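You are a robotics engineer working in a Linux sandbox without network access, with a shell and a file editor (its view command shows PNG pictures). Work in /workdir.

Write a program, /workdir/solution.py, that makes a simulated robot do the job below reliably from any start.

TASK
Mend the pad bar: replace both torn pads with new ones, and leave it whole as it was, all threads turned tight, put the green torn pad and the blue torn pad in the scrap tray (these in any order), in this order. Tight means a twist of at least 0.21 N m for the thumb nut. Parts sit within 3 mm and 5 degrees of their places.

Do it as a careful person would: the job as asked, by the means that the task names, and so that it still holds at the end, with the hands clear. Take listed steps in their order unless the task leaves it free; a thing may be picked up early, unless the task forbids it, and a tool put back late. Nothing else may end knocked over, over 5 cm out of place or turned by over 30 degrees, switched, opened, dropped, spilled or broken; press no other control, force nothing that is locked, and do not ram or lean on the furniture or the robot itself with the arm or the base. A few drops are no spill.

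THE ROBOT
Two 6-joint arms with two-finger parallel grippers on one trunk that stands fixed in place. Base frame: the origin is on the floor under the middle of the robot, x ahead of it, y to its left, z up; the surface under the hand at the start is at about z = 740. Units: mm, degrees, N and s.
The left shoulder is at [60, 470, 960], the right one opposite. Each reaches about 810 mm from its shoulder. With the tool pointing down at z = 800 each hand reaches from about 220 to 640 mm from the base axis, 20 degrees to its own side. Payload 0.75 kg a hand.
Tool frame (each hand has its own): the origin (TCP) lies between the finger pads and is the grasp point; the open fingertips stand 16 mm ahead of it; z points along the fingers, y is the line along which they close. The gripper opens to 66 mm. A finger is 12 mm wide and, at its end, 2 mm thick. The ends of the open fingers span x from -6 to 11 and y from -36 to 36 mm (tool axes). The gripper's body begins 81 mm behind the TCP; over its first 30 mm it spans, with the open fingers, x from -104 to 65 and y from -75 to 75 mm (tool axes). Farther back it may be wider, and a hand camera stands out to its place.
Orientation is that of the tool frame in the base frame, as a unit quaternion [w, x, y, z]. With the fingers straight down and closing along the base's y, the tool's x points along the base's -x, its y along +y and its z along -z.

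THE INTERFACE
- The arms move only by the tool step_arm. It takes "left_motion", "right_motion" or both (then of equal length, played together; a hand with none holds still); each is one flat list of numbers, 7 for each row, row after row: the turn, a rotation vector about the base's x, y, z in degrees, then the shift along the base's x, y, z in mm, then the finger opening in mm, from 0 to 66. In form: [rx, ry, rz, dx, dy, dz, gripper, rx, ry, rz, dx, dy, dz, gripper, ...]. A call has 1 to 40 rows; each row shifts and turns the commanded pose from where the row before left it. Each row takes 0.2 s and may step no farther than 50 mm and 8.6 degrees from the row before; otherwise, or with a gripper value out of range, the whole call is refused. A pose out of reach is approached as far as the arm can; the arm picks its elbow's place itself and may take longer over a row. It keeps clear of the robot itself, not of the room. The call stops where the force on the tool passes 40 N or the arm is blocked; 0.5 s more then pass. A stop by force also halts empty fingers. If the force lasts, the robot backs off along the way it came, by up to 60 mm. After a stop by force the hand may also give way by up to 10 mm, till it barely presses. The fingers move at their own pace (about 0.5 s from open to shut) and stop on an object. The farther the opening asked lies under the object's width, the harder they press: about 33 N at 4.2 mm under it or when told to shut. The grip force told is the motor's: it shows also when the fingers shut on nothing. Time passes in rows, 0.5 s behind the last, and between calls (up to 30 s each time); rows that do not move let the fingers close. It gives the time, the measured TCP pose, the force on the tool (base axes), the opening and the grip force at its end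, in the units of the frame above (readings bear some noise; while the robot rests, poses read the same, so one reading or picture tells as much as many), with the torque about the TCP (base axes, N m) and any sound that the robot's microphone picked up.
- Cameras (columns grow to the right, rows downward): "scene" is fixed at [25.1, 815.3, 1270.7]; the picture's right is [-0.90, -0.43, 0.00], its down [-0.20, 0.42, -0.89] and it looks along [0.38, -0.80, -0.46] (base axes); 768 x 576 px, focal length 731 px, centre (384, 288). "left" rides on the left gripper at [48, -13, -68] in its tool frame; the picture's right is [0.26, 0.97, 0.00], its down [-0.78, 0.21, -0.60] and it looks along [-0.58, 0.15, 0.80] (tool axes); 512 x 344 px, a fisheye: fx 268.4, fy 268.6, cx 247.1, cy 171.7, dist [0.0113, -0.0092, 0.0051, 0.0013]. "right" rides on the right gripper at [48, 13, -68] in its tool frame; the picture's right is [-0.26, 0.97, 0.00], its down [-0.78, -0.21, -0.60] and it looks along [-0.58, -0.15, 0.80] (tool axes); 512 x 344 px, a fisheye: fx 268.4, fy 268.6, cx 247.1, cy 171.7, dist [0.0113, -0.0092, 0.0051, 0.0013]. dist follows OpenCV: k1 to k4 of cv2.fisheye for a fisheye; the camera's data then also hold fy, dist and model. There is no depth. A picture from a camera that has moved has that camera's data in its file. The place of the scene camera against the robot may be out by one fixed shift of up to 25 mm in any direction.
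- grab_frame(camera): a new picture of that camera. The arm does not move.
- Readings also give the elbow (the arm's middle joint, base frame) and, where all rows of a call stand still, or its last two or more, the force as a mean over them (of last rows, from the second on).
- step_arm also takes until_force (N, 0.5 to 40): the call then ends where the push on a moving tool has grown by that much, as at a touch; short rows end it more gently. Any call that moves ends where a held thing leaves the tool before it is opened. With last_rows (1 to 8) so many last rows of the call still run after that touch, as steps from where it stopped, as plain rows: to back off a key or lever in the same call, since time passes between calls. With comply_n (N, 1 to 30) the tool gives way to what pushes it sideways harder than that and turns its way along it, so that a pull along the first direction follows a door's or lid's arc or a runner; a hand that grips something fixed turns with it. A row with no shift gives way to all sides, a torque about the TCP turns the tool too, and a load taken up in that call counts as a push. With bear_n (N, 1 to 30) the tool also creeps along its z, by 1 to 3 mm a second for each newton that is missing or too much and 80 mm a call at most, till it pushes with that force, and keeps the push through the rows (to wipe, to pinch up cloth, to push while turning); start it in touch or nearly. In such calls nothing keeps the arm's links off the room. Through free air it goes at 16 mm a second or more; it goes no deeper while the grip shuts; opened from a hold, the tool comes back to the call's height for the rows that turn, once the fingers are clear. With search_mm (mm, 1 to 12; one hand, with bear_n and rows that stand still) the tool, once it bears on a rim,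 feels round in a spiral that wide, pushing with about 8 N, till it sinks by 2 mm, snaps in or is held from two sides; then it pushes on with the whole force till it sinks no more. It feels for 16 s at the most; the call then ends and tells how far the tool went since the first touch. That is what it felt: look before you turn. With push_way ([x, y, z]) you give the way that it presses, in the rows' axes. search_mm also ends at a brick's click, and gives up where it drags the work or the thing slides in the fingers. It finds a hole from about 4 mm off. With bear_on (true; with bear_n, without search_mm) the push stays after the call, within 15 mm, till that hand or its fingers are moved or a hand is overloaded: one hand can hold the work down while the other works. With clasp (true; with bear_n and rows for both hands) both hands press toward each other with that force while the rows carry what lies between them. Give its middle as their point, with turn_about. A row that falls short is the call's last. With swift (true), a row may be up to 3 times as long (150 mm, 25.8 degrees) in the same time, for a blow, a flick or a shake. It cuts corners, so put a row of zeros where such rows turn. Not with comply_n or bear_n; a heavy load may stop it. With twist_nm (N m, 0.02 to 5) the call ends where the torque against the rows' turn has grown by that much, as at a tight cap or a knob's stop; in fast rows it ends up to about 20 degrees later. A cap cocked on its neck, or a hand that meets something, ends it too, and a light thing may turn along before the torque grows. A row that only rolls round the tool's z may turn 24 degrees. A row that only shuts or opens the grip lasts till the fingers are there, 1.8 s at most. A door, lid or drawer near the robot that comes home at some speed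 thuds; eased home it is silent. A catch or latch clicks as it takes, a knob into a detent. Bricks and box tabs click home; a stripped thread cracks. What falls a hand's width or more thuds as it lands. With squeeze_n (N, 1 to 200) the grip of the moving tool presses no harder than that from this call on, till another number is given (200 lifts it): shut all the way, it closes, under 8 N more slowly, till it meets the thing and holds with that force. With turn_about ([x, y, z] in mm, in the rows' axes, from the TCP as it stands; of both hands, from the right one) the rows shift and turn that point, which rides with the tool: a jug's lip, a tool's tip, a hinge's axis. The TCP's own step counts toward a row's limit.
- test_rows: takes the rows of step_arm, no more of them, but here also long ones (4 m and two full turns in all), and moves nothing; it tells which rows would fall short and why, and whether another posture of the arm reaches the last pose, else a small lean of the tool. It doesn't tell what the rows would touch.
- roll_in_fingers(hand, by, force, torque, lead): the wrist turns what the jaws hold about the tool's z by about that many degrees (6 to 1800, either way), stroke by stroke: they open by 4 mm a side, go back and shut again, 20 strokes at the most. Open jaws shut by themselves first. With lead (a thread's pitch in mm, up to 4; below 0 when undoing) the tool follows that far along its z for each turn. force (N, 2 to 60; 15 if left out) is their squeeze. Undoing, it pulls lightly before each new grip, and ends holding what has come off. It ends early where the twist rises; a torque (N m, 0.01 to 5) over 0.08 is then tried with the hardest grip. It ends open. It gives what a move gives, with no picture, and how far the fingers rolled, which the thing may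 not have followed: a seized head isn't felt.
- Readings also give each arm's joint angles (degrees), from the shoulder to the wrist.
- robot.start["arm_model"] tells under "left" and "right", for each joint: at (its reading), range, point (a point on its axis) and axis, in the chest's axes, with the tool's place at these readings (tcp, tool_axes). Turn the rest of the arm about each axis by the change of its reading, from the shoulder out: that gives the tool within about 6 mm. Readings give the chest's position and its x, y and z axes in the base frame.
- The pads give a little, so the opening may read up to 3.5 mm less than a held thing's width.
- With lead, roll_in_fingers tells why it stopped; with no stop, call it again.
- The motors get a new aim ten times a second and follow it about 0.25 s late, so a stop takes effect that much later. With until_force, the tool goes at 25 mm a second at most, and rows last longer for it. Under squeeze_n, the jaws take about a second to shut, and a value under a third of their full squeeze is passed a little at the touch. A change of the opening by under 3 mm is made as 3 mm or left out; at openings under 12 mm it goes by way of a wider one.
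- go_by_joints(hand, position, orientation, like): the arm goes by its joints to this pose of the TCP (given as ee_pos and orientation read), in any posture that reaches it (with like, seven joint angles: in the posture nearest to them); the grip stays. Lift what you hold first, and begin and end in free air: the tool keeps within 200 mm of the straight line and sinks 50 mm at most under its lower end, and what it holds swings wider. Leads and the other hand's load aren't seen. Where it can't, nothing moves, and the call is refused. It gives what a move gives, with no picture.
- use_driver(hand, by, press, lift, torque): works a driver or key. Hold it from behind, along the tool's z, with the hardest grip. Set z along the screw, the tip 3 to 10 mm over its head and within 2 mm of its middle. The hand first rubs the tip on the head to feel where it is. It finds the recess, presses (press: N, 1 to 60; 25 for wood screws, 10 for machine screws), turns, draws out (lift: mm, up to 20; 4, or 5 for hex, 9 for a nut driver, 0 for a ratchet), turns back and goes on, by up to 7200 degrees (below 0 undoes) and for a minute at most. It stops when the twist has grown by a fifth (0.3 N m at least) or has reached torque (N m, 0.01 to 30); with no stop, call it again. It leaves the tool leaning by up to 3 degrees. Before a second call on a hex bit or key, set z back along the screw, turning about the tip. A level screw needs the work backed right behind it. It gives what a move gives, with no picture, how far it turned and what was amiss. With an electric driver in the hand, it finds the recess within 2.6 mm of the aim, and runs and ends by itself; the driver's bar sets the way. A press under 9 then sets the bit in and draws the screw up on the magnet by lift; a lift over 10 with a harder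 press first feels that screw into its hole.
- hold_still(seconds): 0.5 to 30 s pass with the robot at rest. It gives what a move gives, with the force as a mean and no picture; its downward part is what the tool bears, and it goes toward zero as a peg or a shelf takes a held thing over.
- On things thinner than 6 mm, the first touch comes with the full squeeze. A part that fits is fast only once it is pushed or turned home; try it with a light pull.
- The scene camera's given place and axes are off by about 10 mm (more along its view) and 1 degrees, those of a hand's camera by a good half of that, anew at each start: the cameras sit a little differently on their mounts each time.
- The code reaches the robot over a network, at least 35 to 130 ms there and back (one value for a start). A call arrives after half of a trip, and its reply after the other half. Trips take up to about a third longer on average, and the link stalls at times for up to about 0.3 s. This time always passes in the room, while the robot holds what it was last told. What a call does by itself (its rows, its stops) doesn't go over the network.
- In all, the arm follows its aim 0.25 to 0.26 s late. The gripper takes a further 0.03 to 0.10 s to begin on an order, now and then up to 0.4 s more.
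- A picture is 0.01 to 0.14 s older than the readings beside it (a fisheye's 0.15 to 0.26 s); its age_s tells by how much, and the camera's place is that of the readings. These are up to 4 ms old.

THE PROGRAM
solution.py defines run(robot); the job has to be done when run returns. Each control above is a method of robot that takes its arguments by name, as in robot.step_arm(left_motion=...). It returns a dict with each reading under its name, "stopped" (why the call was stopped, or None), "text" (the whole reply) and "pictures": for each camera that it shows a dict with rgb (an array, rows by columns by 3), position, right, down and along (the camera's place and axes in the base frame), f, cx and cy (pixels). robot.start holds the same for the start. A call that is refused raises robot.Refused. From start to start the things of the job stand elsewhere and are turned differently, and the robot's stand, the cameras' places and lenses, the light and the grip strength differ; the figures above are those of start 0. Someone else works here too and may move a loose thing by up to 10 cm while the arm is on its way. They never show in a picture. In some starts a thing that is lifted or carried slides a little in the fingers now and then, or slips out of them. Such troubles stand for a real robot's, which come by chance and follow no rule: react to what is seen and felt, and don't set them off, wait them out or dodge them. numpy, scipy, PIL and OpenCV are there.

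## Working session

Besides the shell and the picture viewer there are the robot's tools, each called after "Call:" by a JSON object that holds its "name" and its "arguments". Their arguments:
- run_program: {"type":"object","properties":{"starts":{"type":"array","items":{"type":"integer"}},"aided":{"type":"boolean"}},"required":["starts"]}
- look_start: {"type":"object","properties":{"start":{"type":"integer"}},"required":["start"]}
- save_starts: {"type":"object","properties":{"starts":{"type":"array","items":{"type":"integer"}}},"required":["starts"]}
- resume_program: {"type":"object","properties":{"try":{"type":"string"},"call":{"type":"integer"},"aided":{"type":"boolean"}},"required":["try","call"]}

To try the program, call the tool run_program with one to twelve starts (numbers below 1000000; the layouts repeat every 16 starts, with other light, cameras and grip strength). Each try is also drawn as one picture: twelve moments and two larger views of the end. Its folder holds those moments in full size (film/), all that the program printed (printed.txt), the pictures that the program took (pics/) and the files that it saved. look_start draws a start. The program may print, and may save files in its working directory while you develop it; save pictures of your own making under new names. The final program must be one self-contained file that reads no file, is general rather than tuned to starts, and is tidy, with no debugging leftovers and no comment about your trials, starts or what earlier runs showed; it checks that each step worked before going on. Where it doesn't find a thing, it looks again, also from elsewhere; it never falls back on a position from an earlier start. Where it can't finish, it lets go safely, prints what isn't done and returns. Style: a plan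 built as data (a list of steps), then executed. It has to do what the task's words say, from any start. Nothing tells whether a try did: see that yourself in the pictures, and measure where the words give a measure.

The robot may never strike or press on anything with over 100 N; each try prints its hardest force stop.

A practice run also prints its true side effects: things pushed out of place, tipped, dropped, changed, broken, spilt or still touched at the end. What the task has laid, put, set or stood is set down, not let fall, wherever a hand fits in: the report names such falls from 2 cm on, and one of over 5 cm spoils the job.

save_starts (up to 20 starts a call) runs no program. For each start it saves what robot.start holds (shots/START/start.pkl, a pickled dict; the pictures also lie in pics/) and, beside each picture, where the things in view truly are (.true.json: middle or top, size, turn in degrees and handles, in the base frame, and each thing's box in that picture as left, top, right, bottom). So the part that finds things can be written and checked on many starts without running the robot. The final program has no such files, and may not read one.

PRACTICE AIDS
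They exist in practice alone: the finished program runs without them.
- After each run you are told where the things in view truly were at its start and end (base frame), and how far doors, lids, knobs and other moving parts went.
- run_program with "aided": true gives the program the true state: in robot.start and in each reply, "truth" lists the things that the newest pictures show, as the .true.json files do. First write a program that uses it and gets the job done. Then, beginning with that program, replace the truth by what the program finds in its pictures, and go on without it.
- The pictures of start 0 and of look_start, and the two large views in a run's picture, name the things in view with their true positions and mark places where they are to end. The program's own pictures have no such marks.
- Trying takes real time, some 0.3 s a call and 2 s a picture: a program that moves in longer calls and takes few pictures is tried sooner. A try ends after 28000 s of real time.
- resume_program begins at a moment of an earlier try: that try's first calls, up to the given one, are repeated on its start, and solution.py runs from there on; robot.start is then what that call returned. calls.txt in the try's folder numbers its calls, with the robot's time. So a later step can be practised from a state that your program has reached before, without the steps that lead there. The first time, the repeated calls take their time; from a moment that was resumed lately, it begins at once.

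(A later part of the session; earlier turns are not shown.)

```bash
cd /workdir/dev; sed -n 345,383p p1_core.py; sed -n 1,20p p2_arm.py; cat p4_bench.py
```

```text
        return [(view, *visible_edges(view, moved, others + view.fingers())) for view in views]

    return Fit(edges, pivot, prior, spans)


def layer(views, cells, z, colour):
    """For each picture, how well the cells at height z suit a colour, and whether it shows them."""
    points = np.dstack([cells, np.full(cells.shape[:2], z)])
    pixels = [view.pixel(points) for view in views]
    return (np.array([view.suits(u, COLOUR[colour]) for view, u in zip(views, pixels)]),
            np.array([view.shows(u) for view, u in zip(views, pixels)]))


def plane(low, high, step):
    return np.dstack(np.meshgrid(*(np.arange(a, b, step) for a, b in zip(low, high)), indexing="ij")).astype(float)


def search(views, marks, low, high, z, yaws, step, allowed=None):
    """The level pose between low and high at which groups of coloured marks suit the pictures best, and its score."""
    edge = int(max(norm(points[:, :2], axis=1).max() for _, points in marks) / step) + 2
    cells = plane(np.subtract(low, edge * step), np.add(high, edge * step), step)
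    inner = cells[edge:-edge, edge:-edge]
    layers = {}
    for colour, points in marks:
        for height in set(points[:, 2]):
            like, shown = layer(views, cells, z + height, colour)
            layers[colour, height] = ((like * shown).sum(0) + .02) / (shown.sum(0) + .1)
    usable = 1 if allowed is None else allowed(inner)
    best = (None, -1)
    for yaw in yaws:
        score = usable
        for colour, points in marks:
            steps = np.rint(apply(yawed(yaw), points)[:, :2] / step).astype(int) + edge
            score = score * sum(layers[colour, height][i:i + inner.shape[0], j:j + inner.shape[1]]
                                for (i, j), height in zip(steps, points[:, 2])) / len(points)
        score = cv2.GaussianBlur(score, (3, 3), 0) ** (1 / len(marks))
        if score.max() > best[1]:
            best = shift(*inner[np.unravel_index(score.argmax(), score.shape)], z) @ yawed(yaw), score.max()
    return best
# ---------------------------------------------------------------- the arms

JOINTS = [0, 1, 3, 4, 5, 6]
# How many degrees each joint trails its command. A joint's lever is the mm by which a degree of it lifts the hand.
STICK = np.array([.27, .16, .5, .2, .14, .25])  # by friction
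RUB = np.array([0, .07, 0, 0, 0, 0])            # by friction, for each mm of lever
SAG = np.array([0, .16, .07, 0, .04, 0])        # by the arm's weight, for each mm of lever
UNSURE = np.array([1, 1.5, 2.5, 1, 2, 1])       # at most, by what is learnt on the way
GIVE = .04                                      # by each newton of load, for each mm of lever

# Variances of an arm's errors: six joint zeros, the fingers' frame on the wrist (6), droop with reach (2), the stand (3).
DOUBT = np.diag(np.array([3, 1.5, 1.8, 3, 3, 2.5, .8, .6, 1.2, .3, .3, .5, .15, .2, 20, 20, 2]) ** 2)

REACH = (225.0, 601.0)  # of the wrist from the shoulder
HAND = 199.7            # from the wrist to the TCP
STAND = (186.0, 858.0)  # how far forward and up the robot's stand keeps the hands away
OPEN = 66.0
# Three straight edges of the finger on the +y side, measured from its inner face.
FINGER_EDGES = np.array([[(-1.04, -.08, 16), (8.77, -.08, 16)], [(-23.2, 6.11, -45), (-1.04, -.08, 16)],
                         [(8.77, 1.92, 16), (16.98, 19.88, -25)]])
# ---------------------------------------------------------------- what is where, and what can be reached

AREA = np.array([(150, -550), (850, 700)])  # the part of the table that is searched
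CELL = 5
LEANS = (0, -8, 8, -14, 14, -20, 20, -26, 26, -32)


def effort(arm, hands, rise):
    """How unwelcome these poses are to an arm, which is least exact stretched out, folded up or twisted."""
    spans = hands[..., :3, 3] - HAND * hands[..., :3, 2] - arm.shoulder
    far, near = np.maximum(norm(spans, axis=-1), norm(spans + Z * rise, axis=-1)), norm(spans[..., :2], axis=-1)
    twisted = wrap(heading(hands[..., :3, 1]) - 90 - heading(spans))
    cost = (np.maximum(far - 500, 0) / 55) ** 2 + (np.maximum(320 - near, 0) / 55) ** 2 + (twisted / 130) ** 2
    elbow = np.arccos(np.minimum(norm(spans, axis=-1) / 610, 1)) - np.arctan2(spans[..., 2], near)
    forearm = spans * (1, 1, 0) * (np.cos(elbow) / near)[..., None] - Z * np.sin(elbow)[..., None]
    wrist = np.degrees(np.arccos(np.clip((forearm * hands[..., :3, 2]).sum(-1), -1, 1)))
    cost += (np.maximum(45 - wrist, 0) / 8) ** 2 + (np.maximum(STAND[0] + 90 - hands[..., 0, 3], 0) / 25) ** 2
    return np.where((far < REACH[1] - 1) & (near > REACH[0] + 1) & (abs(twisted) < 166), cost, np.inf)


def cheapest(costs, count=None):
    """The indices of the finite costs, the lowest first."""
    order = np.argsort(costs, axis=None)[:count]
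    return zip(*np.unravel_index(order[np.isfinite(costs.flat[order])], costs.shape))


def cover(clouds):
    """A chart of the table that marks the cells under each cloud of points."""
    chart = np.zeros((AREA[1] - AREA[0]) // CELL, np.uint8)
    for points in clouds:
        cells = np.rint((points[:, :2] - AREA[0]) / CELL).astype(np.int32)
        cv2.fillConvexPoly(chart, cv2.convexHull(cells[:, ::-1]), 1)
    return chart


def footprints(things):
    return cover(apply(thing.T, thing.kind.points) for thing in things)


def lookup(chart, points):
    cells = np.rint((points - AREA[0]) / CELL).astype(int).clip(0, np.subtract(chart.shape, 1))
    return chart[cells[..., 0], cells[..., 1]]


class Bench:
    """The things on the table: finding them in pictures, and choosing grasps and places for them."""

    def __init__(self, arms):
        self.arms = arms
        self.things = all_things()
        self.bar = self.things["bar"]
        self.floor = None  # the cells of the table on which nothing unknown stands
        self.kept = 0      # those that the small parts leave free for the plate

    def standing(self, *left_out):
        left_out += tuple(arm.load for arm in self.arms)
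        return [thing for thing in self.things.values() if thing.T is not None and not thing.lost and thing not in left_out]

    def bodies(self, *left_out):
        return [body for thing in self.standing(*left_out) for body in thing.bodies()]

    def seat(self, thing):
        return shift(z=min(thing.undone / TURNS, 1) * THREAD) @ self.bar.T @ thing.seat

    def room(self, points, *left_out):
        """How far the points keep from the table, the robot's stand and the berths of the things."""
        return min([points[:, 2].min() - TABLE_Z, np.maximum(points[:, 0] - AREA[0, 0], points[:, 2] - STAND[1] + 30).min()]
                   + [clearance(points, thing.bodies()) - thing.kind.berth for thing in self.standing(*left_out)])

    # ---- finding

    def landmarks(self, view):
        """The bodies whose places are sure, and all others."""
        firm = [thing for thing in self.standing() if thing.firm]
        return [body for thing in firm for body in thing.bodies()], self.bodies(*firm) + view.held()

    def localise(self, view, *options):
        """Corrects the arm that took the picture by the parts of the bar that it shows."""
        return view.arm.localise(view, *self.landmarks(view), *options)

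    def flex(self, view):
        """The motion from where a hand is read to where the bar shows it. In contact, an arm bends beyond its motors."""
        fit = fit_bodies([view], *self.landmarks(view), view.hand[:3, 3], [3, 3, 3, 1, 1, 1], (20, 10, 5, 3, 3))
        self.note("flex", self.bar, 0, fit)
        if fit.found < 30 or fit.share < .4:
            raise Trouble("the bar is not to be seen")
        return inv(fit.D)

    def align(self, views):
        """Ties an arm, however wrong it may be so far, to the whole bar; gives how many of the pictures showed that."""
        def sight(view):
            return search([view.update()], BASE.marks, *AREA, TABLE_Z, range(-45, 46, 3), 4)

        count = 0
        for view in sorted(views, key=lambda view: -sight(view)[1]):
            T, score = sight(view)
            if score > .45 and self.bar.T is None:
                for thing in self.things.values():
                    if thing.seat is not None and not thing.name.startswith("new"):
                        thing.T, thing.seated, thing.firm = T @ thing.seat, True, True
            if score > .45 and view.arm.doubt is DOUBT:
                view.arm.realign(self.bar.T @ inv(T))
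                T = self.bar.T
            guesses = [self.bar.T @ inv(T)] * int(score > .45) + [np.eye(4)] * (view.arm.doubt is not DOUBT)
            count += any(self.localise(view, (15, 15, 10, 5, 3, 3), guess) for guess in guesses)
        return count

    def find(self, thing, views, within=None):
        """Finds a thing that stands on the table, anywhere or within so far of where it was."""
        kind = thing.kind
        low, high = AREA if within is None else (thing.T[:2, 3] - within, thing.T[:2, 3] + within)
        step = np.clip(kind.radius / 12, 1.5, 6)

        taken = footprints([other for other in self.standing(thing) if kind.radius < other.kind.radius * 1.1])

        def vacant(cells):
            return 1 - lookup(taken, cells)

        yaws = kind.yaws(np.degrees(step / kind.radius))
        T, score = search([view.update() for view in views], kind.marks, low, high, TABLE_Z, yaws, step, vacant)
        prior = [2 * step, 2 * step, 2, .5, .5, 3 * np.degrees(step / kind.radius)]
        fit = fit_bodies(views, thing.bodies(T), self.bodies(thing) + views[0].held(), T[:3, 3], prior, (8, 5, 3, 3))
        self.note("find", thing, score, fit)
        if score < .45 or fit.found < 15 or fit.share < (.1 if kind is LEAFLET else .3):
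            return False
        T = fit.D @ T
        yaw, was = heading(T[:3, 0]), 0 if thing.T is None else heading(thing.T[:3, 0])
        T = shift(*T[:2, 3], TABLE_Z) @ yawed(was + wrap(yaw - was, kind.period) if kind.period else was)
        if kind is TRAY and thing.T is not None:
            for other in self.standing(thing):
                if other.T[2, 3] > TABLE_Z and self.in_tray(other.T):
                    other.T = T @ inv(thing.T) @ other.T
        thing.T = T
        thing.seated = thing.firm = thing.lost = False
        return True

    def refit(self, thing, view, T, spread, axes=np.eye(3)):
        """The pose near T at which a picture shows the thing, or None. The spread is given along these axes."""
        axes = np.kron(np.eye(2), axes)
        prior = axes @ np.diag(np.square(spread)) @ axes.T
        starts = [T @ yawed(yaw) for yaw in ((0, 15, -15, 30) if thing.kind is NUT else [0])]
        pivot = apply(T, Z * thing.kind.pinch[2])
        spans = (20, 12, 6, 3, 3) if view.arm.load else (10, 5, 3, 3)
        hold = view.arm.hold if view.arm.load is thing else None
        others = self.bodies(thing) + (view.held() if hold is None else [])
        fit, T = max(((fit_bodies([view], thing.bodies(start, hold), others, pivot, prior, spans), start)
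                      for start in starts), key=lambda pair: pair[0].share)
        self.note("refit", thing, 0, fit)
        return fit.D @ T if fit.found >= 12 and fit.share > .45 else None

    def note(self, *what):
        pass

    def map_floor(self, views):
        like, shown = layer([view.update() for view in views], plane(*AREA, CELL), TABLE_Z, "table")
        seen = ((like * shown).max(0) > .5).astype(np.uint8)
        known = cv2.dilate(footprints(self.standing()), np.ones((9, 9)))
        self.floor = cv2.morphologyEx(seen | known, cv2.MORPH_CLOSE, np.ones((3, 3)))
        self.floor[[0, -1]] = self.floor[:, [0, -1]] = 0

    def vacant(self, view, thing, T):
        """Whether a picture shows bare table round a place for the thing. What is not bare is taken off the map."""
        cells = plane(*AREA, CELL)
        near = cv2.dilate(cover([apply(T, thing.kind.points)]), np.ones((7, 7))) > 0
        u = view.pixel(np.c_[cells[near], np.full(near.sum(), TABLE_Z)])
        covered = view.shows(u) & (cast(view, self.bodies(), u)[0] < 0) & (view.suits(u, COLOUR["table"]) < .1)
        self.note("vacant", thing, float(covered.sum()), None)
        if covered.sum() > 12:
            self.floor[near] &= ~covered
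        return covered.sum() <= 12

    # ---- choosing

    def rise(self, thing, T):
        """How far a thing has to be lifted straight up from T to be free."""
        return 10 + (thing.kind.entry if T[2, 3] > TABLE_Z + 10 else 0)

    def opening(self, thing, T):
        """How far the fingers open round a thing at T: in the tray, no farther than needed."""
        return thing.kind.width[1] + 5 if self.in_tray(T) else thing.kind.opening

    def allows(self, arm, thing, T, G):
        """Whether the hand fits round the thing at T in the grasp G, and can come and go."""
        hands = [shift(z=z) @ T @ G for z in (0, self.rise(thing, T))]
        points = np.vstack([hand_points(hand, self.opening(thing, T)) for hand in hands])
        return self.room(points, thing) > 0 and all(arm.posture(hand) is not None for hand in hands)

    def ways(self, thing, poses, start=None):
        """(cost, arm, grasp, pose) for each grasp that suits the thing at one of the poses and at start, cheapest first."""
        grasps, leans = zip(*((thing.kind.grasp(yaw, lean), lean) for yaw, lean in product(thing.kind.grips, LEANS)))
        grasps = np.array(grasps)[:, None]
        costs = np.abs(leans)[:, None] / 7
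        for ends in [poses] if start is None else [poses, [start]]:
            costs = costs + [effort(arm, np.array(ends) @ grasps, self.rise(thing, ends[0])) for arm in self.arms]
        wanted = {}
        for a, g, i in cheapest(costs):
            arm, G = self.arms[a], grasps[g, 0]
            if (a, g) not in wanted:
                wanted[a, g] = start is None or self.allows(arm, thing, start, G)
            if wanted[a, g] and self.allows(arm, thing, poses[i], G):
                wanted[a, g] = False
                yield costs[a, g, i], arm, G, poses[i]

    def spot(self, arm, thing, G, onward=()):
        """The cost and pose of a free place for the thing in the grasp G, where one of the onward ways can take it up."""
        taken = footprints(self.standing(thing)) | (self.kept if thing.kind in (NUT, SPACER) else 0)
        space = cv2.distanceTransform(self.floor & ~taken, cv2.DIST_L2, 5) * CELL
        haste = 150 - thing.kind.radius / 2
        cells, turns = plane(*AREA, 3 * CELL).reshape(-1, 2), np.arange(-180, 180, 15)
        spots = np.array([[yawed(heading(thing.T[:3, 0]) + turn)] * len(cells) for turn in turns])
        spots[..., :2, 3], spots[..., 2, 3] = cells, TABLE_Z
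        sole = thing.kind.cloud[thing.kind.cloud[:, 2] == 0]
        under = np.array([cells[:, None] + sole @ T[:2, :3].T for T in spots[:, 0]])
        margin = lookup(space, under).min(2)
        costs = np.where(margin < 15, np.inf, (np.maximum(50 - margin, 0) / 17) ** 2) + effort(arm, spots @ G, 10) / 2
        costs += (norm(cells - thing.T[:2, 3], axis=1) + abs(turns[:, None]) * (1 + thing.kind.radius / 60)) / haste
        if onward:
            costs = costs + [cost + effort(taker, spots @ grasp, 10) for cost, taker, grasp, _ in onward]
        else:
            # Where both hands reach is kept free for passing things over.
            other = self.arms[1 - self.arms.index(arm)]
            costs = costs[None] + np.clip(REACH[1] + 90 - norm(under - other.shoulder[:2], axis=3).min(2), 0, 120) / 25
        for way, turn, cell in cheapest(costs, 1000):
            hands = [(arm, G)] + [onward[way][1:3]] if onward else [(arm, G)]
            if all(self.allows(hand, thing, spots[turn, cell], grasp) for hand, grasp in hands):
                return costs[way, turn, cell], spots[turn, cell]
        return np.inf, None

    def route(self, thing, goals):
        """The arm, grasp and end of the thing's next move toward one of the goals; with none, to any free place."""
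        for _, *way in self.ways(thing, goals, thing.T) if goals else ():
            return way
        onward = list(islice(self.ways(thing, goals), 12)) if goals else []
        best = (np.inf,)
        if onward or not goals:
            for count, (cost, arm, G, _) in enumerate(self.ways(thing, [thing.T])):
                if cost + 1 + count > best[0]:
                    break
                more, spot = self.spot(arm, thing, G, onward)
                if cost + more < best[0]:
                    best = cost + more, arm, G, spot
        if best[0] == np.inf:
            raise Trouble(f"no hand can move the {thing.name}")
        return best[1:]

    def keep_place(self, thing):
        """Chooses a place for the thing, and keeps small parts off that and off the way there."""
        ends = thing.T, self.route(thing, [])[2]
        self.kept = cover([np.vstack([apply(T, thing.kind.points) for T in ends])])

    def seats(self, thing):
        """The thing's seat, at each turn at which it fits there. The plate keeps its way round."""
        step = {PLATE.period: 360, 0: 30}.get(thing.kind.period, thing.kind.period if thing.kind is not NUT else 30)
        return [self.seat(thing) @ yawed(yaw) for yaw in range(0, 360, step)]

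    def tray_places(self, thing):
        """Free poses in the tray, as low as a hand gets there; in an empty tray, they leave room for another pad."""
        tray = self.things["tray"]
        inside = [other for other in self.standing(thing, tray) if self.in_tray(other.T)]
        bodies = [body for other in inside + [tray] for body in other.bodies()]
        places = [tray.T @ shift(x, y, TRAY_FLOOR) @ yawed(yaw) for x, y, yaw in
                  product(range(-44, 45, 11), range(-22, 23, 11), range(0, 90, 15)) if inside or abs(x) > 30]
        sides = thing.kind.cloud[thing.kind.cloud[:, 2] > 5]
        places = [T @ yawed(yaw) for T in places if clearance(apply(T, sides), bodies) > 7 for yaw in range(0, 360, 90)]
        for height in (0, 8, 16, 24):
            goals = [shift(z=height) @ T for T in places]
            if goals and next(self.ways(thing, goals), None):
                return goals
        raise Trouble(f"no hand gets the {thing.name} into the tray")

    def in_tray(self, T):
        return (abs((inv(self.things["tray"].T) @ T)[:2, 3]) < (66, 41)).all()

    def sweep(self, nut):
        """How to turn a nut on its stud: the arm, its lean, and the lowest yaw and the width of a stroke."""
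        seat, best = self.bar.T @ nut.seat, (np.inf,)
        for lean, arm in product([lean for lean in LEANS if lean <= 0], self.arms):
            middle = heading(seat[:3, 3] - arm.shoulder)
            at = shift(*seat[:3, 3])
            for arc in (300, 240, 180, 120, 60) if lean == 0 else (120, 60):
                grasps = [NUT.grasp(middle + turn, lean) for turn in np.linspace(-arc / 2 - 5, arc / 2 + 5, arc // 20 + 1)]
                cost = effort(arm, at @ grasps, 15).max() - (arc / 260) ** 2 + abs(lean) / 5 + 60 / arc
                if cost < best[0] and all(self.allows(arm, nut, at, G) for G in grasps):
                    best = cost, arm, lean, middle - arc / 2, arc
        if best[0] == np.inf:
            raise Trouble(f"no hand can turn the {nut.name}")
        return best[1:]
```

```bash
cd /workdir/dev; cat p5_job.py
```

```text
# ---------------------------------------------------------------- the work

REST = np.array([9, -8, 132, 0, 70, 8.0])
LOOKOUTS = np.array([(5, -14, 118, 0, 61, 0), (15, -9, 112, 0, 87, 0), (30, -1, 104, 0, 68, 0),
                     (50, -5, 108, 0, 87, 0), (68, 21, 72, 0, 96, 0), (52, 21, 73, 0, 81, 0)], float)
# How far a way rises, how far it draws back toward the robot, and at what share of its length.
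DETOURS = sorted(product(range(0, 240, 15), range(0, 241, 40), (.5, .2, .8)), key=lambda way: way[0] + way[1] / 2)
DETOURS = [way for way in DETOURS if way[1] or way[2] == .5]
# N m as the wrist reads it, its own friction included: at a tight nut, and on average while the fingers slip round it.
TIGHT, SLIPPING = .55, .36


class Job:
    """The steps of the plan. Each one raises Trouble unless it has worked, and can then be tried again."""

    def __init__(self, robot):
        self.arms = [Arm(robot, side) for side in ("left", "right")]
        self.bench = Bench(self.arms)
        self.things = self.bench.things
        self.out = []  # the arms that are not at rest

    def note(self, *what):
        pass

    # ---- getting about

    def travel(self, arm, end):
        """Takes an arm through free air to a posture, over or round whatever stands in the way."""
        def room(postures):
            return self.bench.room(np.vstack([arm.extent(arm.true_pose(q)) for q in postures]))

        def moved(q, **by):
            return None if q is None else arm.solve(arm.within_reach(shift(**by) @ arm.true_pose(q)), q)

        if end is not REST:
            self.retire(*(other for other in self.arms if other is not arm))
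            self.out = [arm]
        wanted = min(room([arm.q]), room([end]), 14) - 2
        climb = arm.true_pose(end)[2, 3] - arm.p[2]
        for rise, back, share in DETOURS:
            first, last = moved(arm.q, z=rise + max(climb, 0)), moved(end, z=rise + max(-climb, 0))
            if first is None or last is None:
                continue
            middle = [moved(first + (last - first) * share, x=-back)] if back else []
            stops, path = [arm.q, first, *middle, last, end], []
            if any(q is None for q in stops) or room(stops) < wanted:
                continue
            for a, b, pace in zip(stops, stops[1:], [25, 35] + [35] * len(middle) + [18]):
                step = gap(arm.forward(a), arm.forward(b))
                rows = int(max(norm(step[:3]) / pace, abs(b - a).max() / 7) + .97)
                path += list(np.linspace(a, b, rows + 1)[1:]) + [b] * (rows > 0)
            if not path or room(path) > wanted:
                arm.follow(path + [end])
                return arm.settle()
        raise Trouble(f"the {arm.side} arm has no free way")

    def retire(self, *arms):
        for arm in arms:
            if arm in self.out:
                self.travel(arm, REST)
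                self.out.remove(arm)

    def hover(self, arm, hand, height):
        """Goes to a free pose about so high over the hand's pose."""
        for z in range(int(height), 260, 10):
            T = arm.within_reach(shift(z=z) @ hand)
            q = arm.posture(T)
            if q is not None and self.bench.room(arm.extent(T)) > 4:
                return self.travel(arm, q)
        raise Trouble(f"the {arm.side} hand finds no room over {hand[:3, 3].round()}")

    def lift(self, arm, by, pace=10.0):
        arm.move(arm.within_reach(shift(z=by) @ arm.T), pace, free=False)

    # ---- looking

    def check_hold(self, arm, view):
        """Measures how the load sits in the fingers; gives whether the picture showed that."""
        thing, axes = arm.load, yawed(heading(view.hand[:3, 1]) - 90)[:3, :3]
        spread = np.array([.8, .6, 3, 1.5, 1.5 if thing.kind is SPACER else 4, 10 if thing.kind is NUT else 3])
        for wider in (1, 4):
            T = self.bench.refit(thing, view, view.hand @ arm.caught, spread * wider, axes)
            if T is not None:
                arm.hold = inv(view.hand) @ T
                self.note("hold", thing.name, gap(arm.caught, arm.hold))
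                if abs(gap(arm.caught, arm.hold)).max() > 3:
                    arm.caught = arm.hold
                return True
            if thing.kind is SPACER:
                break
        self.note("UNSEEN", thing.name)
        return False

    def look(self, arm):
        """Takes a picture in free air, and learns from it where the hand is and how its load sits in it."""
        view = arm.look()
        if arm.load:
            self.check_hold(arm, view)
        self.bench.localise(view)
        return view

    def gauge(self, arm):
        """The pose of a load that may be touching the bar."""
        view = arm.look()
        if not self.check_hold(arm, view) and arm.load.kind is not SPACER:
            raise Trouble(f"the {arm.load.name} is not in the fingers as it should be")
        return self.bench.flex(view) @ view.hand @ arm.hold

    def sweep(self, arm):
        views = []
        for posture in LOOKOUTS:
            self.travel(arm, posture)
            views.append(arm.look())
        return views

    def peer(self, arm, point, height, turn):
        """Looks at a point from above, with the hand turned so far from straight ahead."""
        self.hover(arm, shift(*point) @ yawed(heading(point - arm.shoulder) + turn) @ pose(DOWN), height)
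        return self.look(arm)

    def locate(self, thing, view):
        """Finds a thing that stands on the table: in the picture, else round where it was, else anywhere."""
        if self.bench.find(thing, [view], 25) or self.bench.find(thing, [view], 140):
            return
        for turn in (0, -60, 60):
            if self.bench.find(thing, [self.peer(view.arm, thing.T[:3, 3], 170, turn)], 160):
                return
        if not self.bench.find(thing, [view for arm in self.arms for view in self.sweep(arm)]):
            raise Trouble(f"the {thing.name} is nowhere to be seen")

    def check_seat(self, thing, view):
        """Measures a part in the bar; gives whether it sits as it should.

        A spacer mirrors the plate and hardly shows, but it cannot be at its seat other than round its stud.
        """
        kind, seat = thing.kind, self.bench.seat(thing)
        spread = [1.5, 1.5, 3, 2, 2, 10 if kind is NUT else 1.5]
        T = thing.T if kind is SPACER else self.bench.refit(thing, view, thing.T, spread)
        if T is None:
            thing.lost, thing.seated, thing.firm = True, False, False
            raise Trouble(f"the {thing.name} is not in the bar")
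        off = T[:3, 3] - seat[:3, 3]
        self.note("seat", thing.name, off, tilt(T))
        thing.seated = norm(off[:2]) < 2 and off[2] < 2.2 and tilt(T) < 1 + 60 / kind.radius
        thing.T = shift(*T[:2, 3], seat[2, 3]) @ yawed(heading(T[:3, 0])) if thing.seated else T
        return thing.seated

    def survey(self):
        """Calibrates each hand's camera, ties each arm to the bar and finds all loose things."""
        self.out = list(self.arms)
        self.retire(*self.arms)
        views = []
        for arm in self.arms:
            for posture in LOOKOUTS[[2, 1, 3, 4]]:
                self.travel(arm, posture)
                if arm.calibrate_camera():
                    break
            else:
                raise Trouble(f"the {arm.side} camera does not see its fingers")
            own = self.sweep(arm)
            if not self.bench.align(own):
                raise Trouble(f"the {arm.side} camera does not find the bar")
            views += own
            if not self.bench.find(self.things["leaflet"], views):
                raise Trouble("the leaflet is nowhere to be seen")
            for y, height, turn in ((0, 190, 0), (60, 140, 70), (-60, 140, -70)):
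                views.append(self.peer(arm, apply(self.bench.bar.T, (0, y + 40 * arm.outward, 0)), height, turn))
        for name in ("tray", "new green pad", "new blue pad"):
            if not self.bench.find(self.things[name], views):
                raise Trouble(f"the {name} is nowhere to be seen")
        self.bench.map_floor(views)
        self.bench.keep_place(self.things["plate"])

    # ---- taking and putting

    def pinch(self, arm, thing):
        hold = inv(arm.T) @ thing.T
        arm.hold = arm.caught = shift(y=-apply(hold, Z * thing.kind.pinch[2])[1]) @ hold
        arm.grip(0)
        if not thing.kind.width[0] < arm.width < thing.kind.width[1]:
            raise Trouble(f"the fingers did not close on the {thing.name}")

    def descend(self, arm, thing, hand):
        """Brings the open fingers down round the thing."""
        arm.grip(self.bench.opening(thing, thing.T))
        arm.approach(shift(z=min(thing.kind.height - thing.kind.pinch[2], 18) + 20 - thing.kind.pinch[1]) @ hand, 2)
        arm.move(hand, 4, free=False)
        arm.approach(hand, 1.5, 3, 4)
        if norm(arm.p - hand[:3, 3]) > 4:
            raise Trouble(f"the fingers do not get round the {thing.name}")

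    def take(self, thing, goals):
        """Picks a thing up; gives the arm and where it is to take it, which is one of the goals or on the way to them."""
        for _ in range(5):
            arm, G, end = self.bench.route(thing, goals(thing))
            was = thing.T
            self.hover(arm, was @ G, 50)
            view = self.look(arm)
            if was[2, 3] > TABLE_Z + 10:
                self.check_seat(thing, view)
            else:
                self.locate(thing, view)
            moved = gap(was, thing.T)
            if norm(moved[:3]) < 8 and norm(moved[3:]) < 6 and (view.q == arm.q).all():
                break
        else:
            raise Trouble(f"the {thing.name} does not stay where it is seen")
        self.descend(arm, thing, thing.T @ G)
        self.note("take", thing.name, arm.side, gap(thing.T @ G, arm.T))
        self.pinch(arm, thing)
        if not self.pull(arm, thing):
            raise Trouble(f"the {thing.name} is stuck")
        return arm, end

    def pull(self, arm, thing):
        """Lifts what the fingers have closed on straight up, till it is free; lowers it again if it sticks."""
        start, rise = arm.T, self.bench.rise(thing, thing.T)
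        arm.load, thing.firm = thing, False
        for height in {PLATE.entry: (14, rise), NUT.entry: (rise,)}.get(rise - 10, ()):
            arm.move(shift(z=height) @ start, 3, free=False)
            T = self.gauge(arm)
            self.note("pull", height, gap(thing.T, T))
            if T[2, 3] - thing.T[2, 3] < height - 9 or tilt(T) > 2 + 150 / thing.kind.radius:
                arm.move(shift(z=-2) @ start, 3, free=False)
                arm.load = None
                return False
        thing.seated = False
        if arm.p[2] < start[2, 3] + rise - 4:
            arm.move(shift(z=rise) @ start, 4, free=False)
        self.lift(arm, 15)
        self.look(arm)
        return True

    def release(self, arm, thing):
        arm.load = None
        arm.grip(self.bench.opening(thing, thing.T))
        arm.move(shift(z=15) @ arm.T, 5, free=False)
        self.lift(arm, 35)

    def set_down(self, arm, goal):
        thing = arm.load
        self.hover(arm, goal @ inv(arm.hold), 45)
        view = self.look(arm)
        if goal[2, 3] > TABLE_Z:
            tray = self.things["tray"]
            T = self.bench.refit(tray, view, tray.T, [5, 5, 1, .3, .3, 2])
            self.note("tray", T is not None and gap(tray.T, T))
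            if T is None or norm(gap(tray.T, T)) > 15:
                tray.lost = True
                raise Trouble("the tray is not where it was")
            goal = shift(*(T @ inv(tray.T) @ goal)[:2, 3], goal[2, 3]) @ pose(goal[:3, :3])
        elif not self.bench.vacant(view, thing, goal):
            raise Trouble(f"something stands where the {thing.name} was to go")
        hand = goal @ inv(arm.hold)
        arm.approach(shift(z=8) @ hand, 2.5)
        arm.move(shift(z=-2.5) @ hand, 2.5, free=False)
        self.note("down", thing.name, gap(hand, arm.T), arm.force)
        if arm.p[2] - hand[2, 3] > 12:
            raise Trouble(f"the {thing.name} does not get down to its place")
        thing.T = goal
        self.release(arm, thing)

    def park(self, arm, spot=None):
        """Sets the load down on the table, at a free place if none is given."""
        thing = arm.load
        if spot is None:
            proud = max(1 - hand_points(inv(arm.hold), arm.width)[:, 2].min(), 0)
            spot = self.bench.spot(arm, thing, shift(z=proud) @ inv(arm.hold))[1]
        if spot is None:
            raise Trouble(f"there is no place for the {thing.name}")
        self.set_down(arm, spot)
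        self.locate(thing, self.look(arm))

    def bring(self, thing, goals):
        """Picks a thing up in a grasp that reaches one of the goals, passing it over the table if need be."""
        for _ in range(4):
            arm, end = self.take(thing, goals)
            if end[2, 3] > TABLE_Z:
                return arm, end
            self.park(arm, end)
        raise Trouble(f"the {thing.name} cannot be brought any nearer")

    def insert(self, arm, goal):
        """Lowers the load into its seat, lifting it and aiming anew whenever it lands on a rim."""
        thing, entry, drift = arm.load, arm.load.kind.entry, np.zeros(3)
        self.hover(arm, goal @ inv(arm.hold), max(entry + 15, 40))
        for attempt in range(12):
            self.look(arm)
            aim = shift(*rot(Z * 137.5 * attempt) @ X * thing.kind.play * np.sqrt(attempt) / 2) @ goal
            hand = shift(*-drift) @ aim @ inv(arm.hold)
            slack = min(entry / 6 + attempt / 7, 2)
            arm.approach(shift(z=entry + 3.5) @ hand, .7, 4)
            before = gap(hand, arm.T)
            for height in (entry - 8, -4) if entry > 8 else (-4,):
                arm.move(shift(z=height) @ hand, 2 if arm.p[2] > hand[2, 3] + entry - 2 else 4, free=False)
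                T = self.gauge(arm)
                self.note("insert", thing.name, before[:3], gap(hand, arm.T)[:3], gap(goal, T))
                off = (T - goal)[:3, 3]
                if off[2] > max(height + 4.5, slack) or norm(off[:2]) > 4 or tilt(T) > 1 + 130 / thing.kind.radius:
                    break
            else:
                thing.T = shift(*goal[:3, 3]) @ yawed(heading(T[:3, 0]))
                return self.release(arm, thing)
            drift[:2] = np.clip(drift + .3 * (T - aim)[:3, 3], -1.5, 1.5)[:2]
            arm.move(shift(z=entry + 12) @ hand, 4, free=False)
        raise Trouble(f"the {thing.name} does not go in")

    # ---- nuts

    def strokes(self, nut, way):
        """Grips a nut on its stud again and again; the way is 1 to undo it and -1 to do it up.

        Each time it yields the arm, a function that turns the nut by so many degrees, and the most that it may turn.
        """
        arm, lean, low, arc = self.bench.sweep(nut)
        first, last = (low, low + arc)[::way]

        def hand(yaw):
            return shift(*self.bench.seat(nut)[:3, 3] - Z) @ NUT.grasp(yaw, lean)

        def swing(by):
            nonlocal yaw
            if lean:
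                steps = np.linspace(yaw, yaw + by, int(abs(by) / 7.5) + 2)[1:]
                arm.follow(arm.postures([hand(step) for step in steps]), free=False)
            else:
                arm.roll(by)
            yaw += by

        def turn(by):
            swing(way * by)
            nut.undone = max(nut.undone + way * by, 0)
            nut.T = shift(*self.bench.seat(nut)[:3, 3]) @ yawed(yaw - 30)

        self.hover(arm, hand(first + way * 30), 45)
        self.check_seat(nut, self.look(arm))
        yaw = first + way * (way * (heading(nut.T[:3, 0]) + 30 - first) % 60)
        nut.firm = False
        self.descend(arm, nut, hand(yaw))
        for _ in range(int(2 * TURNS / arc)):
            nut.T = shift(*self.bench.seat(nut)[:3, 3]) @ yawed(yaw - 30)
            self.pinch(arm, nut)
            yield arm, turn, abs(last - yaw)
            arm.grip(NUT.opening)
            swing(first - yaw)
            arm.approach(hand(yaw), 2, 2)
        raise Trouble(f"the {nut.name} turns and turns")

    def unscrew(self, nut):
        if nut.T[2, 3] < TABLE_Z + 10:
            return
        for arm, turn, arc in self.strokes(nut, 1):
            turn(arc)
            self.note("undo", nut.undone, arm.width, arm.p - self.bench.seat(nut)[:3, 3], arm.torque)
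            if nut.undone > FREE and self.pull(arm, nut):
                return self.park(arm)

    def screw(self, nut, short=0):
        """Does a nut up till it is tight, or till it is so many degrees short of that."""
        torques, tight = [0.0] * 10, False
        for arm, turn, arc in self.strokes(nut, -1):
            while arc > 1 and not tight and (nut.undone > short or not short):
                step = min(6 if arm.torque > .3 else 20, arc)
                turn(step)
                arc -= step
                torques.append(arm.torque)
                tight = arm.torque >= TIGHT or np.mean(torques[-10:]) >= SLIPPING
            self.note("screw", nut.undone, arm.width, arm.p - self.bench.seat(nut)[:3, 3], np.array(torques[-12:]))
            if arc > 1 or tight:
                break
        nut.undone *= not tight
        self.release(arm, nut)
        if not self.check_seat(nut, self.look(arm)):
            nut.undone += (nut.T - self.bench.seat(nut))[2, 3] / THREAD * TURNS
            raise Trouble(f"the {nut.name} has not gone down")

    # ---- the steps

    def remove(self, thing):
        if thing.T[2, 3] > TABLE_Z + 10:
            self.park(*self.take(thing, lambda _: []))

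    def fit(self, thing):
        thing.undone = TURNS if thing.kind is NUT else 0
        arm, end = self.bring(thing, self.bench.seats)
        self.insert(arm, end)
        if not self.check_seat(thing, self.look(arm)):
            raise Trouble(f"the {thing.name} does not sit right")
        thing.firm = thing.kind not in (NUT, SPACER)

    def start(self, nut):
        """One nut alone, done up tight, would lever the plate's other end up."""
        self.screw(nut, short=TURNS / 3)

    def scrap(self, thing):
        arm, end = self.bring(thing, self.bench.tray_places)
        self.set_down(arm, end)
        T = self.bench.refit(thing, self.look(arm), thing.T, [4, 4, 3, 2, 2, 5])
        if T is None or not self.bench.in_tray(T):
            thing.lost = True
            raise Trouble(f"the {thing.name} is not in the tray")

    def recover(self):
        for arm in self.out:
            thing = arm.load
            if thing and arm.width > 8:
                self.lift(arm, max(TABLE_Z + STUD_TOP + 15 - (arm.T @ arm.hold)[2, 3], 10), 4)
                self.park(arm)
                continue
            if thing:
                thing.T, thing.lost, arm.load = arm.T @ arm.hold, True, None
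            arm.grip(min(max(arm.opening, arm.width + 10), OPEN))
            self.lift(arm, 40, 5)
            arm.grip(OPEN)
        for thing in self.things.values():
            if thing.lost:
                self.hunt(thing)

    def hunt(self, thing):
        arm, point = self.out[0], np.r_[thing.T[:2, 3], TABLE_Z]
        views = [self.peer(arm, point, height, turn) for height, turn in ((190, 0), (150, 70), (150, -70))]
        if not self.bench.find(thing, views, 160):
            self.sweep(arm)
            raise SystemError(f"the {thing.name} is not found")

    def withdraw(self):
        self.retire(*self.arms)


PLAN = [
    ("survey",),
    ("unscrew", "left nut"), ("remove", "left spacer"), ("unscrew", "right nut"), ("remove", "right spacer"),
    ("remove", "plate"),
    ("remove", "torn green pad"), ("remove", "torn blue pad"),
    ("fit", "new blue pad"), ("fit", "new green pad"),
    ("fit", "plate"), ("fit", "left spacer"), ("fit", "right spacer"),
    ("fit", "right nut"), ("start", "right nut"), ("fit", "left nut"), ("screw", "left nut"), ("screw", "right nut"),
    ("screw", "left nut"),
    ("scrap", "torn green pad"), ("scrap", "torn blue pad"),
    ("withdraw",),
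]



def perform(job, step):
    action, *names = step
    for attempt in range(5):
        try:
            if attempt:
                job.recover()
            getattr(job, action)(*[job.things[name] for name in names])
            return True
        except Trouble as trouble:
            print(f"{' '.join(step)}: {trouble}")
            job.note("TROUBLE", trouble)
    return False
```

```bash
cd /workdir/dev; cat devlib.py devrun.py mk.sh e.py sh.py x10.py; cat rep.py; cat sv4.py
```

```text
import pickle, time
np.set_printoptions(precision=2, suppress=True, linewidth=200)
def draw(view, bodies, others=(), k=2):
    im = cv2.resize(np.ascontiguousarray(view.rgb[..., ::-1]), None, fx=k, fy=k, interpolation=cv2.INTER_CUBIC)
    if bodies:
        for u in view.pixel(visible_edges(view, list(bodies), list(others), 3)[0]):
            cv2.circle(im, tuple(np.rint((u + .5) * k - .5).astype(int)), 1, (255, 0, 255), -1)
    return im
class Spy:
    def __init__(s, robot, n=0): s.r = robot; s.n = n; s.start = robot.start; s.Refused = robot.Refused; s.last = None; s.truth = robot.start.get('truth'); s.t = robot.start.get('t', 0)
    def __getattr__(s, name):
        def call(**k):
            s.n += 1; r = getattr(s.r, name)(**k); s.last = r
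            if name == 'grab_frame': s.truth = r.get('truth'); s.picture = r['pictures'][k['camera']]
            else: s.t = r.get('t', s.t)
            return r
        return call
def brief(r,side='left'):
    return ' | '.join(l for l in r['text'].split('\n') if not l.startswith(('right_' if side=='left' else 'left_','chest')) and 'elbow' not in l and 'orient' not in l and 'joint' not in l)
def true_bar(robot):
    bar=np.array([t for t in robot.start['truth'] if t['name']=='clamp plate'][0]['centre']); B=shift(bar[0],bar[1],740)
    things=all_things()
    return B,[b for t in things.values() if t.seat is not None and not t.name.startswith('new') for b in t.bodies(B@t.seat)]
import glob
def world(job,run):
    for f in sorted(glob.glob(run+'/shot*.pkl')):
        for t in pickle.load(open(f,'rb'))['truth'] or []:
            if t['name']=='clamp plate': return shift(*t['centre'][:2],740)@inv(job.bench.bar.T)
TN={'plate':'clamp plate','spacer':'steel spacer','nut':'thumb nut'}
def true_of(thing,T,truth):
    name=TN.get(thing.name.split()[-1],'torn pad' if 'torn' in thing.name else 'silicone pad')
    c=apply(T,Z*thing.kind.height/2); ts=[t for t in truth or [] if t['name']==name and 'centre' in t]
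    if not ts: return None
    t=min(ts,key=lambda t:norm(t['centre']-c)); return c-t['centre'],t
import os, json, traceback
def state_of(job,n,step):
    arms=[{**{k:v for k,v in a.__dict__.items() if k not in('robot','load')},'load':a.load and a.load.name} for a in job.arms]
    things={k:{x:y for x,y in t.__dict__.items() if x not in('kind','seat')} for k,t in job.things.items()}
    return dict(arms=arms,things=things,floor=job.bench.floor,kept=job.bench.kept,out=[a.side for a in job.out],n=n,step=step)
def restore(robot,st):
    job=Job.__new__(Job); job.arms=[]
    for d in st['arms']:
        a=Arm.__new__(Arm); a.__dict__.update(d); a.robot=robot; job.arms.append(a)
        if a.lag.ndim==2: a.lag=a.lag[:,0]+(a.lag[:,1]-SAG)*np.array([0,-8,-4.7,0,0,0])
    job.bench=Bench(job.arms); job.things=job.bench.things; job.bench.floor=st['floor']; job.bench.kept=st.get('kept',0)
    for k,d in st['things'].items(): job.things[k].__dict__.update(d)
    for a in job.arms: a.load=a.load and job.things[a.load]
    job.out=[a for a in job.arms if a.side in st['out']]
    return job
def run(robot):
    cfg=json.load(open('/workdir/dev/cfg.json'))
    robot=Spy(robot); logf=open('log.txt','w'); shots=[]
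    def log(*a):
        print('%4d %5.0f'%(robot.n,robot.t),*[('%.2f'%x if isinstance(x,float) else x) for x in a],file=logf,flush=True)
    Arm.note=Job.note=lambda s,*a: log(*a)
    Bench.note=lambda s,w,t,score,fit: log('   ',w,t.name,'%.2f'%score,*((fit.found,'%.2f'%fit.share,fit.x) if fit else ()))
    look=Arm.look
    def look2(arm):
        v=look(arm); k=len(shots); shots.append(robot.n)
        pickle.dump(dict(pic=robot.picture,truth=robot.truth,side=arm.side,state=state_of(job,robot.n,i)),open(f'shot{robot.n:04d}.pkl','wb')); return v
    Arm.look=look2
    if cfg.get('resume') and robot.start.get('t',0)>0:
        import glob
        sts=[pickle.load(open(f,'rb')) for g in cfg['resume'].split() for f in glob.glob('/workdir/runs/'+g+'.pkl')]; sts=[s.get('state',s) for s in sts]
        st=min(sts,key=lambda s:sum(abs(a['q']-np.array(robot.start[a['side']+'_joint angles'])[JOINTS]).sum() for a in s['arms'])); job=restore(robot,st); robot.n=st['n']; first=st['step']
    else: job=Job(robot); first=0
    t0=time.time(); i=first
    if cfg.get('exec'): exec(open(cfg['exec']).read(),{**globals(),**locals()}); return
    for i in range(first,min(cfg.get('last',99),len(PLAN))):
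        pickle.dump(state_of(job,robot.n,i),open(f'step{i}.pkl','wb')); log('=====',i,*PLAN[i])
        try:
            if 'perform' in globals():
                if not perform(job,PLAN[i]): print('FAILED',i,PLAN[i],robot.n); break
            else: getattr(job,PLAN[i][0])(*[job.things[n] for n in PLAN[i][1:]])
        except Exception as e:
            log(traceback.format_exc()); print('FAILED',i,PLAN[i],robot.n,repr(e)); break
    else: i+=1; pickle.dump(state_of(job,robot.n,i),open(f'step{i}.pkl','wb'))
    import resource; print('steps',i,'real %.0f s'%(time.time()-t0),'cpu %.0f'%time.process_time(),'MB',resource.getrusage(0).ru_maxrss//1000)
#!/bin/bash
cd /workdir; cat dev/p1_core.py dev/p2_arm.py dev/p3_model.py dev/p4_bench.py dev/p5_job.py dev/devlib.py dev/devrun.py > solution.py; echo "${1:-{\}}" > dev/cfg.json; python3 -m py_compile solution.py
def edit(p,*pairs):
    p='/workdir/dev/'+p; s=open(p).read()
    for a,b in zip(pairs[::2],pairs[1::2]):
        assert s.count(a)==1,(s.count(a),a)
        s=s.replace(a,b)
    open(p,'w').write(s)
def block(p,a,b,new):
    p='/workdir/dev/'+p; s=open(p).read(); i=s.index(a); j=s.index(b,i) if b else len(s)
    open(p,'w').write(s[:i]+new+s[j:])
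exec(open('/workdir/dev/off.py').read()); exec(open('/workdir/dev/devrun.py').read())
import glob
class Fake:
    def grab_frame(s,camera): return {'pictures':{camera:s.pic}}
def shot(path):
    d=pickle.load(open(path,'rb')); r=Fake(); r.pic=d['pic']; job=restore(r,d['state'])
    a=[a for a in job.arms if a.side==d['side']][0]; a.rested=True
    return job,a,a.look(),d['truth']
def world(job,run):
    for f in sorted(glob.glob(run+'/shot*.pkl')):
        for t in pickle.load(open(f,'rb'))['truth'] or []:
            if t['name']=='clamp plate': return shift(*t['centre'][:2],740)@inv(job.bench.bar.T)
TN={"plate":"clamp plate","spacer":"steel spacer","nut":"thumb nut"}
def true_of(thing,T,truth):
    name=TN.get(thing.name.split()[-1],'torn pad' if 'torn' in thing.name else 'silicone pad')
    c=apply(T,Z*thing.kind.height/2); ts=[t for t in truth if t['name']==name and 'centre' in t]
    if not ts: return None
    t=min(ts,key=lambda t:norm(t['centre']-c)); return c-t['centre'],t
for k in range(8):
    pickle.dump(state_of(job,robot.n,k),open(f'step{k}.pkl','wb')); log('=====',k,*PLAN[k])
    assert perform(job,PLAN[k])
pickle.dump(state_of(job,robot.n,8),open('step8.pkl','wb'))
rng=np.random.default_rng(int(abs(robot.start['left_ee_pos'][0])*100)); W=world(job,'.'); b=job.bench
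for name,bar in (('left spacer',0),('left nut',0),('torn green pad',0),('right nut',1),('right spacer',1),('torn blue pad',1),('plate',1)):
  try:
    t=job.things[name]; log('=====','drop',name); arm,end=job.take(t,lambda _:[])
    for k in range(200):
        if name=='plate': G=b.bar.T@shift(rng.uniform(-45,45),rng.uniform(-20,130),0)@yawed(rng.uniform(-6,6)); G=G@yawed(180*(abs(wrap(heading(G[:3,0])-heading(t.T[:3,0])))>90))
        elif bar: G=shift(*apply(b.bar.T,(rng.uniform(-40,40),rng.uniform(-150,150),0)))@pose(t.T[:3,:3])
        else: G=shift(*rng.uniform(-70,70,2),0)@t.T
        hand=G@inv(arm.hold)
        if arm.posture(shift(z=95)@hand) is not None and b.room(arm.extent(shift(z=95)@hand))>6: break
    job.hover(arm,hand,95); t.T=arm.T@arm.hold; t.lost=True; t.seated=t.firm=False; arm.load=None; arm.grip(OPEN)
    point=np.r_[t.T[:2,3],740]; ns=[]; seen=[]
    for h,turn in ((190,0),(170,75),(170,-75)):
        job.peer(arm,point,h,turn); ns.append(robot.n); seen+=[x for x in robot.truth if 'centre' in x]
    tn=TN.get(name.split()[-1],'torn pad'); c=[apply(inv(W),x['centre']) for x in seen if x['name']==tn]
    c=[p for p in c if all(norm((p-o.T[:3,3])[:2])>8 for o in b.standing() if o.name.split()[-1]==name.split()[-1])]
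    if c:
        p=min(c,key=lambda p:norm(p-point))
        for h,turn in ((110,0),(110,75),(110,-75)): job.peer(arm,np.r_[p[:2],740],h,turn); ns.append(robot.n)
        t.T=shift(*p-Z*t.kind.height/2); t.lost=False
    log('DROP',name,'|',*ns)
  except Exception as e:
    log('EXC',repr(e))
    for a in job.arms:
        if a.load: a.load.lost=True; a.load=None; a.grip(OPEN); job.lift(a,40)
import sys,glob,re
for d in sorted(glob.glob('/workdir/runs/'+sys.argv[1]+'*')):
    L=open(d+'/log.txt').read().split('\n'); step=''; out=[]; ins=0
    for l in L:
        if '=====' in l: step=l.split('=====')[1].strip()
        if ' insert ' in l: ins+=1
        if 'TROUBLE' in l or 'Error' in l: out.append(f"  [{l.split()[0]}] {step}: {l.split('TROUBLE')[-1].strip()[:90]}")
    print(d.split('/')[-1],'last:',step,'calls',[l for l in L if l[:5].strip().isdigit()][-1].split()[:2],'inserts',ins); 
    if out: print('\n'.join(out[:int(sys.argv[2]) if len(sys.argv)>2 else 6]))
exec(open('/workdir/dev/sv3.py').read().split("if __name__")[0])
for d in sorted(sum((glob.glob('/workdir/runs/'+r) for r in sys.argv[1].split()),[])):
    out=[]; b=None
    for side in ('left','right'):
        job,a,views=sweep_views(d,side); a.errors,a.doubt=np.zeros(17),DOUBT; rec=[]
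        a.note=lambda w,s,n,sh,x: rec.append('%d/%.2f'%(n,sh))
        if b is None: b=Bench(job.arms); allv=[]
        b.arms=job.arms; n=b.align(views); allv+=views; fr=[]; b.note=lambda w,t,s,fit: fr.append('%.2f %.2f'%(s,fit.share))
        ok=b.find(b.things['leaflet'],allv); job.bench=b; W=world(job,d); e=''
        tl=[t for f in sorted(glob.glob(d+'/shot*.pkl'))[:25] for t in pickle.load(open(f,'rb'))['truth'] if 'leaflet' in t['name']]
        if ok and tl: L=W@b.things['leaflet'].T; e='%.0f,%.0f,%.0f'%(*(L[:2,3]-tl[0]['centre'][:2]),heading(L[:3,0])-tl[0]['yaw']-90)
        out.append(f"{side[0]}{n} {' '.join(rec)} L {fr[0]} {e}")
    print(d[-2:],' || '.join(out),flush=True)
```

```bash
cd /workdir; ls runs | sed 's/_start.*//' | sort | uniq -c | tail -22 | tr '\n' ' '; echo; for f in runs/0[2-4]*/log.txt; do awk -v f=$f '/=====/{s=$0} /TROUBLE|Trouble:|EXC/{ if ($0 ~ /stopped/) print f, "|", s, "|", substr($0,1,130)}' $f; done | sed 's/runs\///; s/\/log.txt//' | tail -40
```

```text
      8 026       1 027       1 028       1 029       3 030       1 031       1 032       1 033       1 034       1 035       8 036       1 037       1 038       1 039       2 040       1 041       2 042       1 043      12 044       1 045       1 046       8 047 
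026_start34 |  234   412 ===== 5 remove plate |  250   448 TROUBLE the left arm stopped: the force on the tool passed its limit at 40 N (the readings are from after the stop)
026_start34 |  234   412 ===== 5 remove plate |  252   455 TROUBLE the left arm stopped: the held thing left the tool
026_start36 |  234   415 ===== 5 remove plate |  247   451 TROUBLE the left arm stopped: the held thing left the tool
026_start39 |  228   397 ===== 5 remove plate |  238   429 TROUBLE the left arm stopped: the held thing left the tool
026_start44 |  347   561 ===== 10 fit plate |  360   586 TROUBLE the left arm stopped: the held thing left the tool
040_start48 |  415   664 ===== 11 fit left spacer |  508   793 TROUBLE the left arm stopped: the arm was blocked
044_start70 |  446   731 ===== 10 fit plate |  477   782 TROUBLE the left arm stopped: the held thing left the tool
044_start70 |  446   731 ===== 10 fit plate |  497   814 TROUBLE the left arm stopped: the held thing left the tool
```

```bash
cd /workdir; timeout 500 python3 dev/sv4.py '047*'; sed -n 335,347p dev/p1_core.py; cat dev/off.py
```

```text
80 l6 324/0.83 371/0.88 209/0.80 197/0.78 142/0.85 163/0.88 L 0.68 0.94 1,-0,-1 || r3 228/0.85 84/0.85 74/0.89 0/0.00 8/1.00 0/0.00 L 0.69 0.78 2,-0,-1
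87 l5 316/0.93 287/0.83 356/0.89 284/0.80 33/0.97 60/0.83 L 0.68 0.95 -0,0,0 || r4 213/0.87 131/0.91 103/0.67 141/0.86 0/0.00 0/0.00 L 0.69 0.83 -0,0,0
88 l6 309/0.83 185/0.83 252/0.85 235/0.80 147/0.80 112/0.79 L 0.66 0.13 43,129,-84 || r3 181/0.76 117/0.67 99/0.66 0/0.00 0/0.00 18/0.72 L 0.62 0.88 0,0,-1
90 l6 211/0.84 226/0.80 319/0.86 116/0.88 169/0.81 117/0.82 L 0.68 0.89 -1,0,-0 || r3 227/0.78 147/0.75 61/0.41 112/0.77 0/0.00 0/0.00 13/0.72 L 0.68 0.84 -2,0,0
91 l4 318/0.88 322/0.88 349/0.87 299/0.81 22/0.13 38/0.90 9/0.64 L 0.62 0.75 0,1,0 || r4 179/0.88 201/0.68 85/0.52 163/0.76 23/0.74 0/0.00 L 0.61 0.71 1,1,0
93 l5 371/0.81 254/0.83 36/0.88 203/0.83 179/0.82 78/0.77 L 0.68 0.60 2,2,-1 || r3 278/0.83 177/0.75 150/0.70 0/0.00 0/0.00 25/0.89 L 0.68 0.66 0,0,0
94 l5 386/0.84 253/0.81 283/0.83 225/0.80 106/0.85 39/0.97 L 0.69 0.87 2,-1,-1 || r4 175/0.81 247/0.82 183/0.80 51/0.86 0/0.00 20/1.00 L 0.68 0.84 -1,-0,0
95 l5 315/0.88 319/0.90 305/0.75 312/0.83 0/0.00 45/0.92 L 0.66 0.83 -1,-0,-0 || r4 231/0.86 133/0.77 149/0.83 87/0.85 0/0.00 0/0.00 L 0.68 0.81 -1,-0,-0
                self.info = Jw @ J
                self.x = self.x - np.linalg.solve(self.info + weight, Jw @ r + weight @ self.x)
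            self.D = twist(self.x, pivot)
        self.found = int((abs(misses(self.x)) < 1.2).sum())
        self.share = self.found / total


def fit_bodies(views, bodies, others, pivot, prior, spans=(10, 5, 3)):
    def edges(D):
        moved = [(solid, D @ T) for solid, T in bodies]
        return [(view, *visible_edges(view, moved, others + view.fingers())) for view in views]

    return Fit(edges, pivot, prior, spans)
import os,sys
for f in ("p1_core","p2_arm","p3_model","p4_bench","p5_job","devlib"): exec(open(f'/workdir/dev/{f}.py').read())
def ortho(view,F,xs,ys,z,k=8,grid=5):
    x=np.arange(xs[1],xs[0],-1/k); y=np.arange(ys[1],ys[0],-1/k)
    P=np.dstack([*np.meshgrid(x,y,indexing='ij'),np.full((len(x),len(y)),z)])
    u=view.pixel(apply(F,P)).astype(np.float32)
    im=cv2.remap(np.ascontiguousarray(view.rgb[...,::-1]),u,None,cv2.INTER_CUBIC)
    im=(255*(im/255.)**.6).astype(np.uint8)
    for gx in range(int(np.ceil(xs[0]/grid))*grid,int(xs[1])+1,grid):
        for gy in range(int(np.ceil(ys[0]/grid))*grid,int(ys[1])+1,grid):
            cv2.circle(im,(int((ys[1]-gy)*k),int((xs[1]-gx)*k)),2 if gx==0 or gy==0 else 1,(0,0,255),-1)
    return im
def fingers(T,w): return [b for s in (1,-1) for b in placed(FINGERS[s],T@shift(y=s*w/2))]
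```

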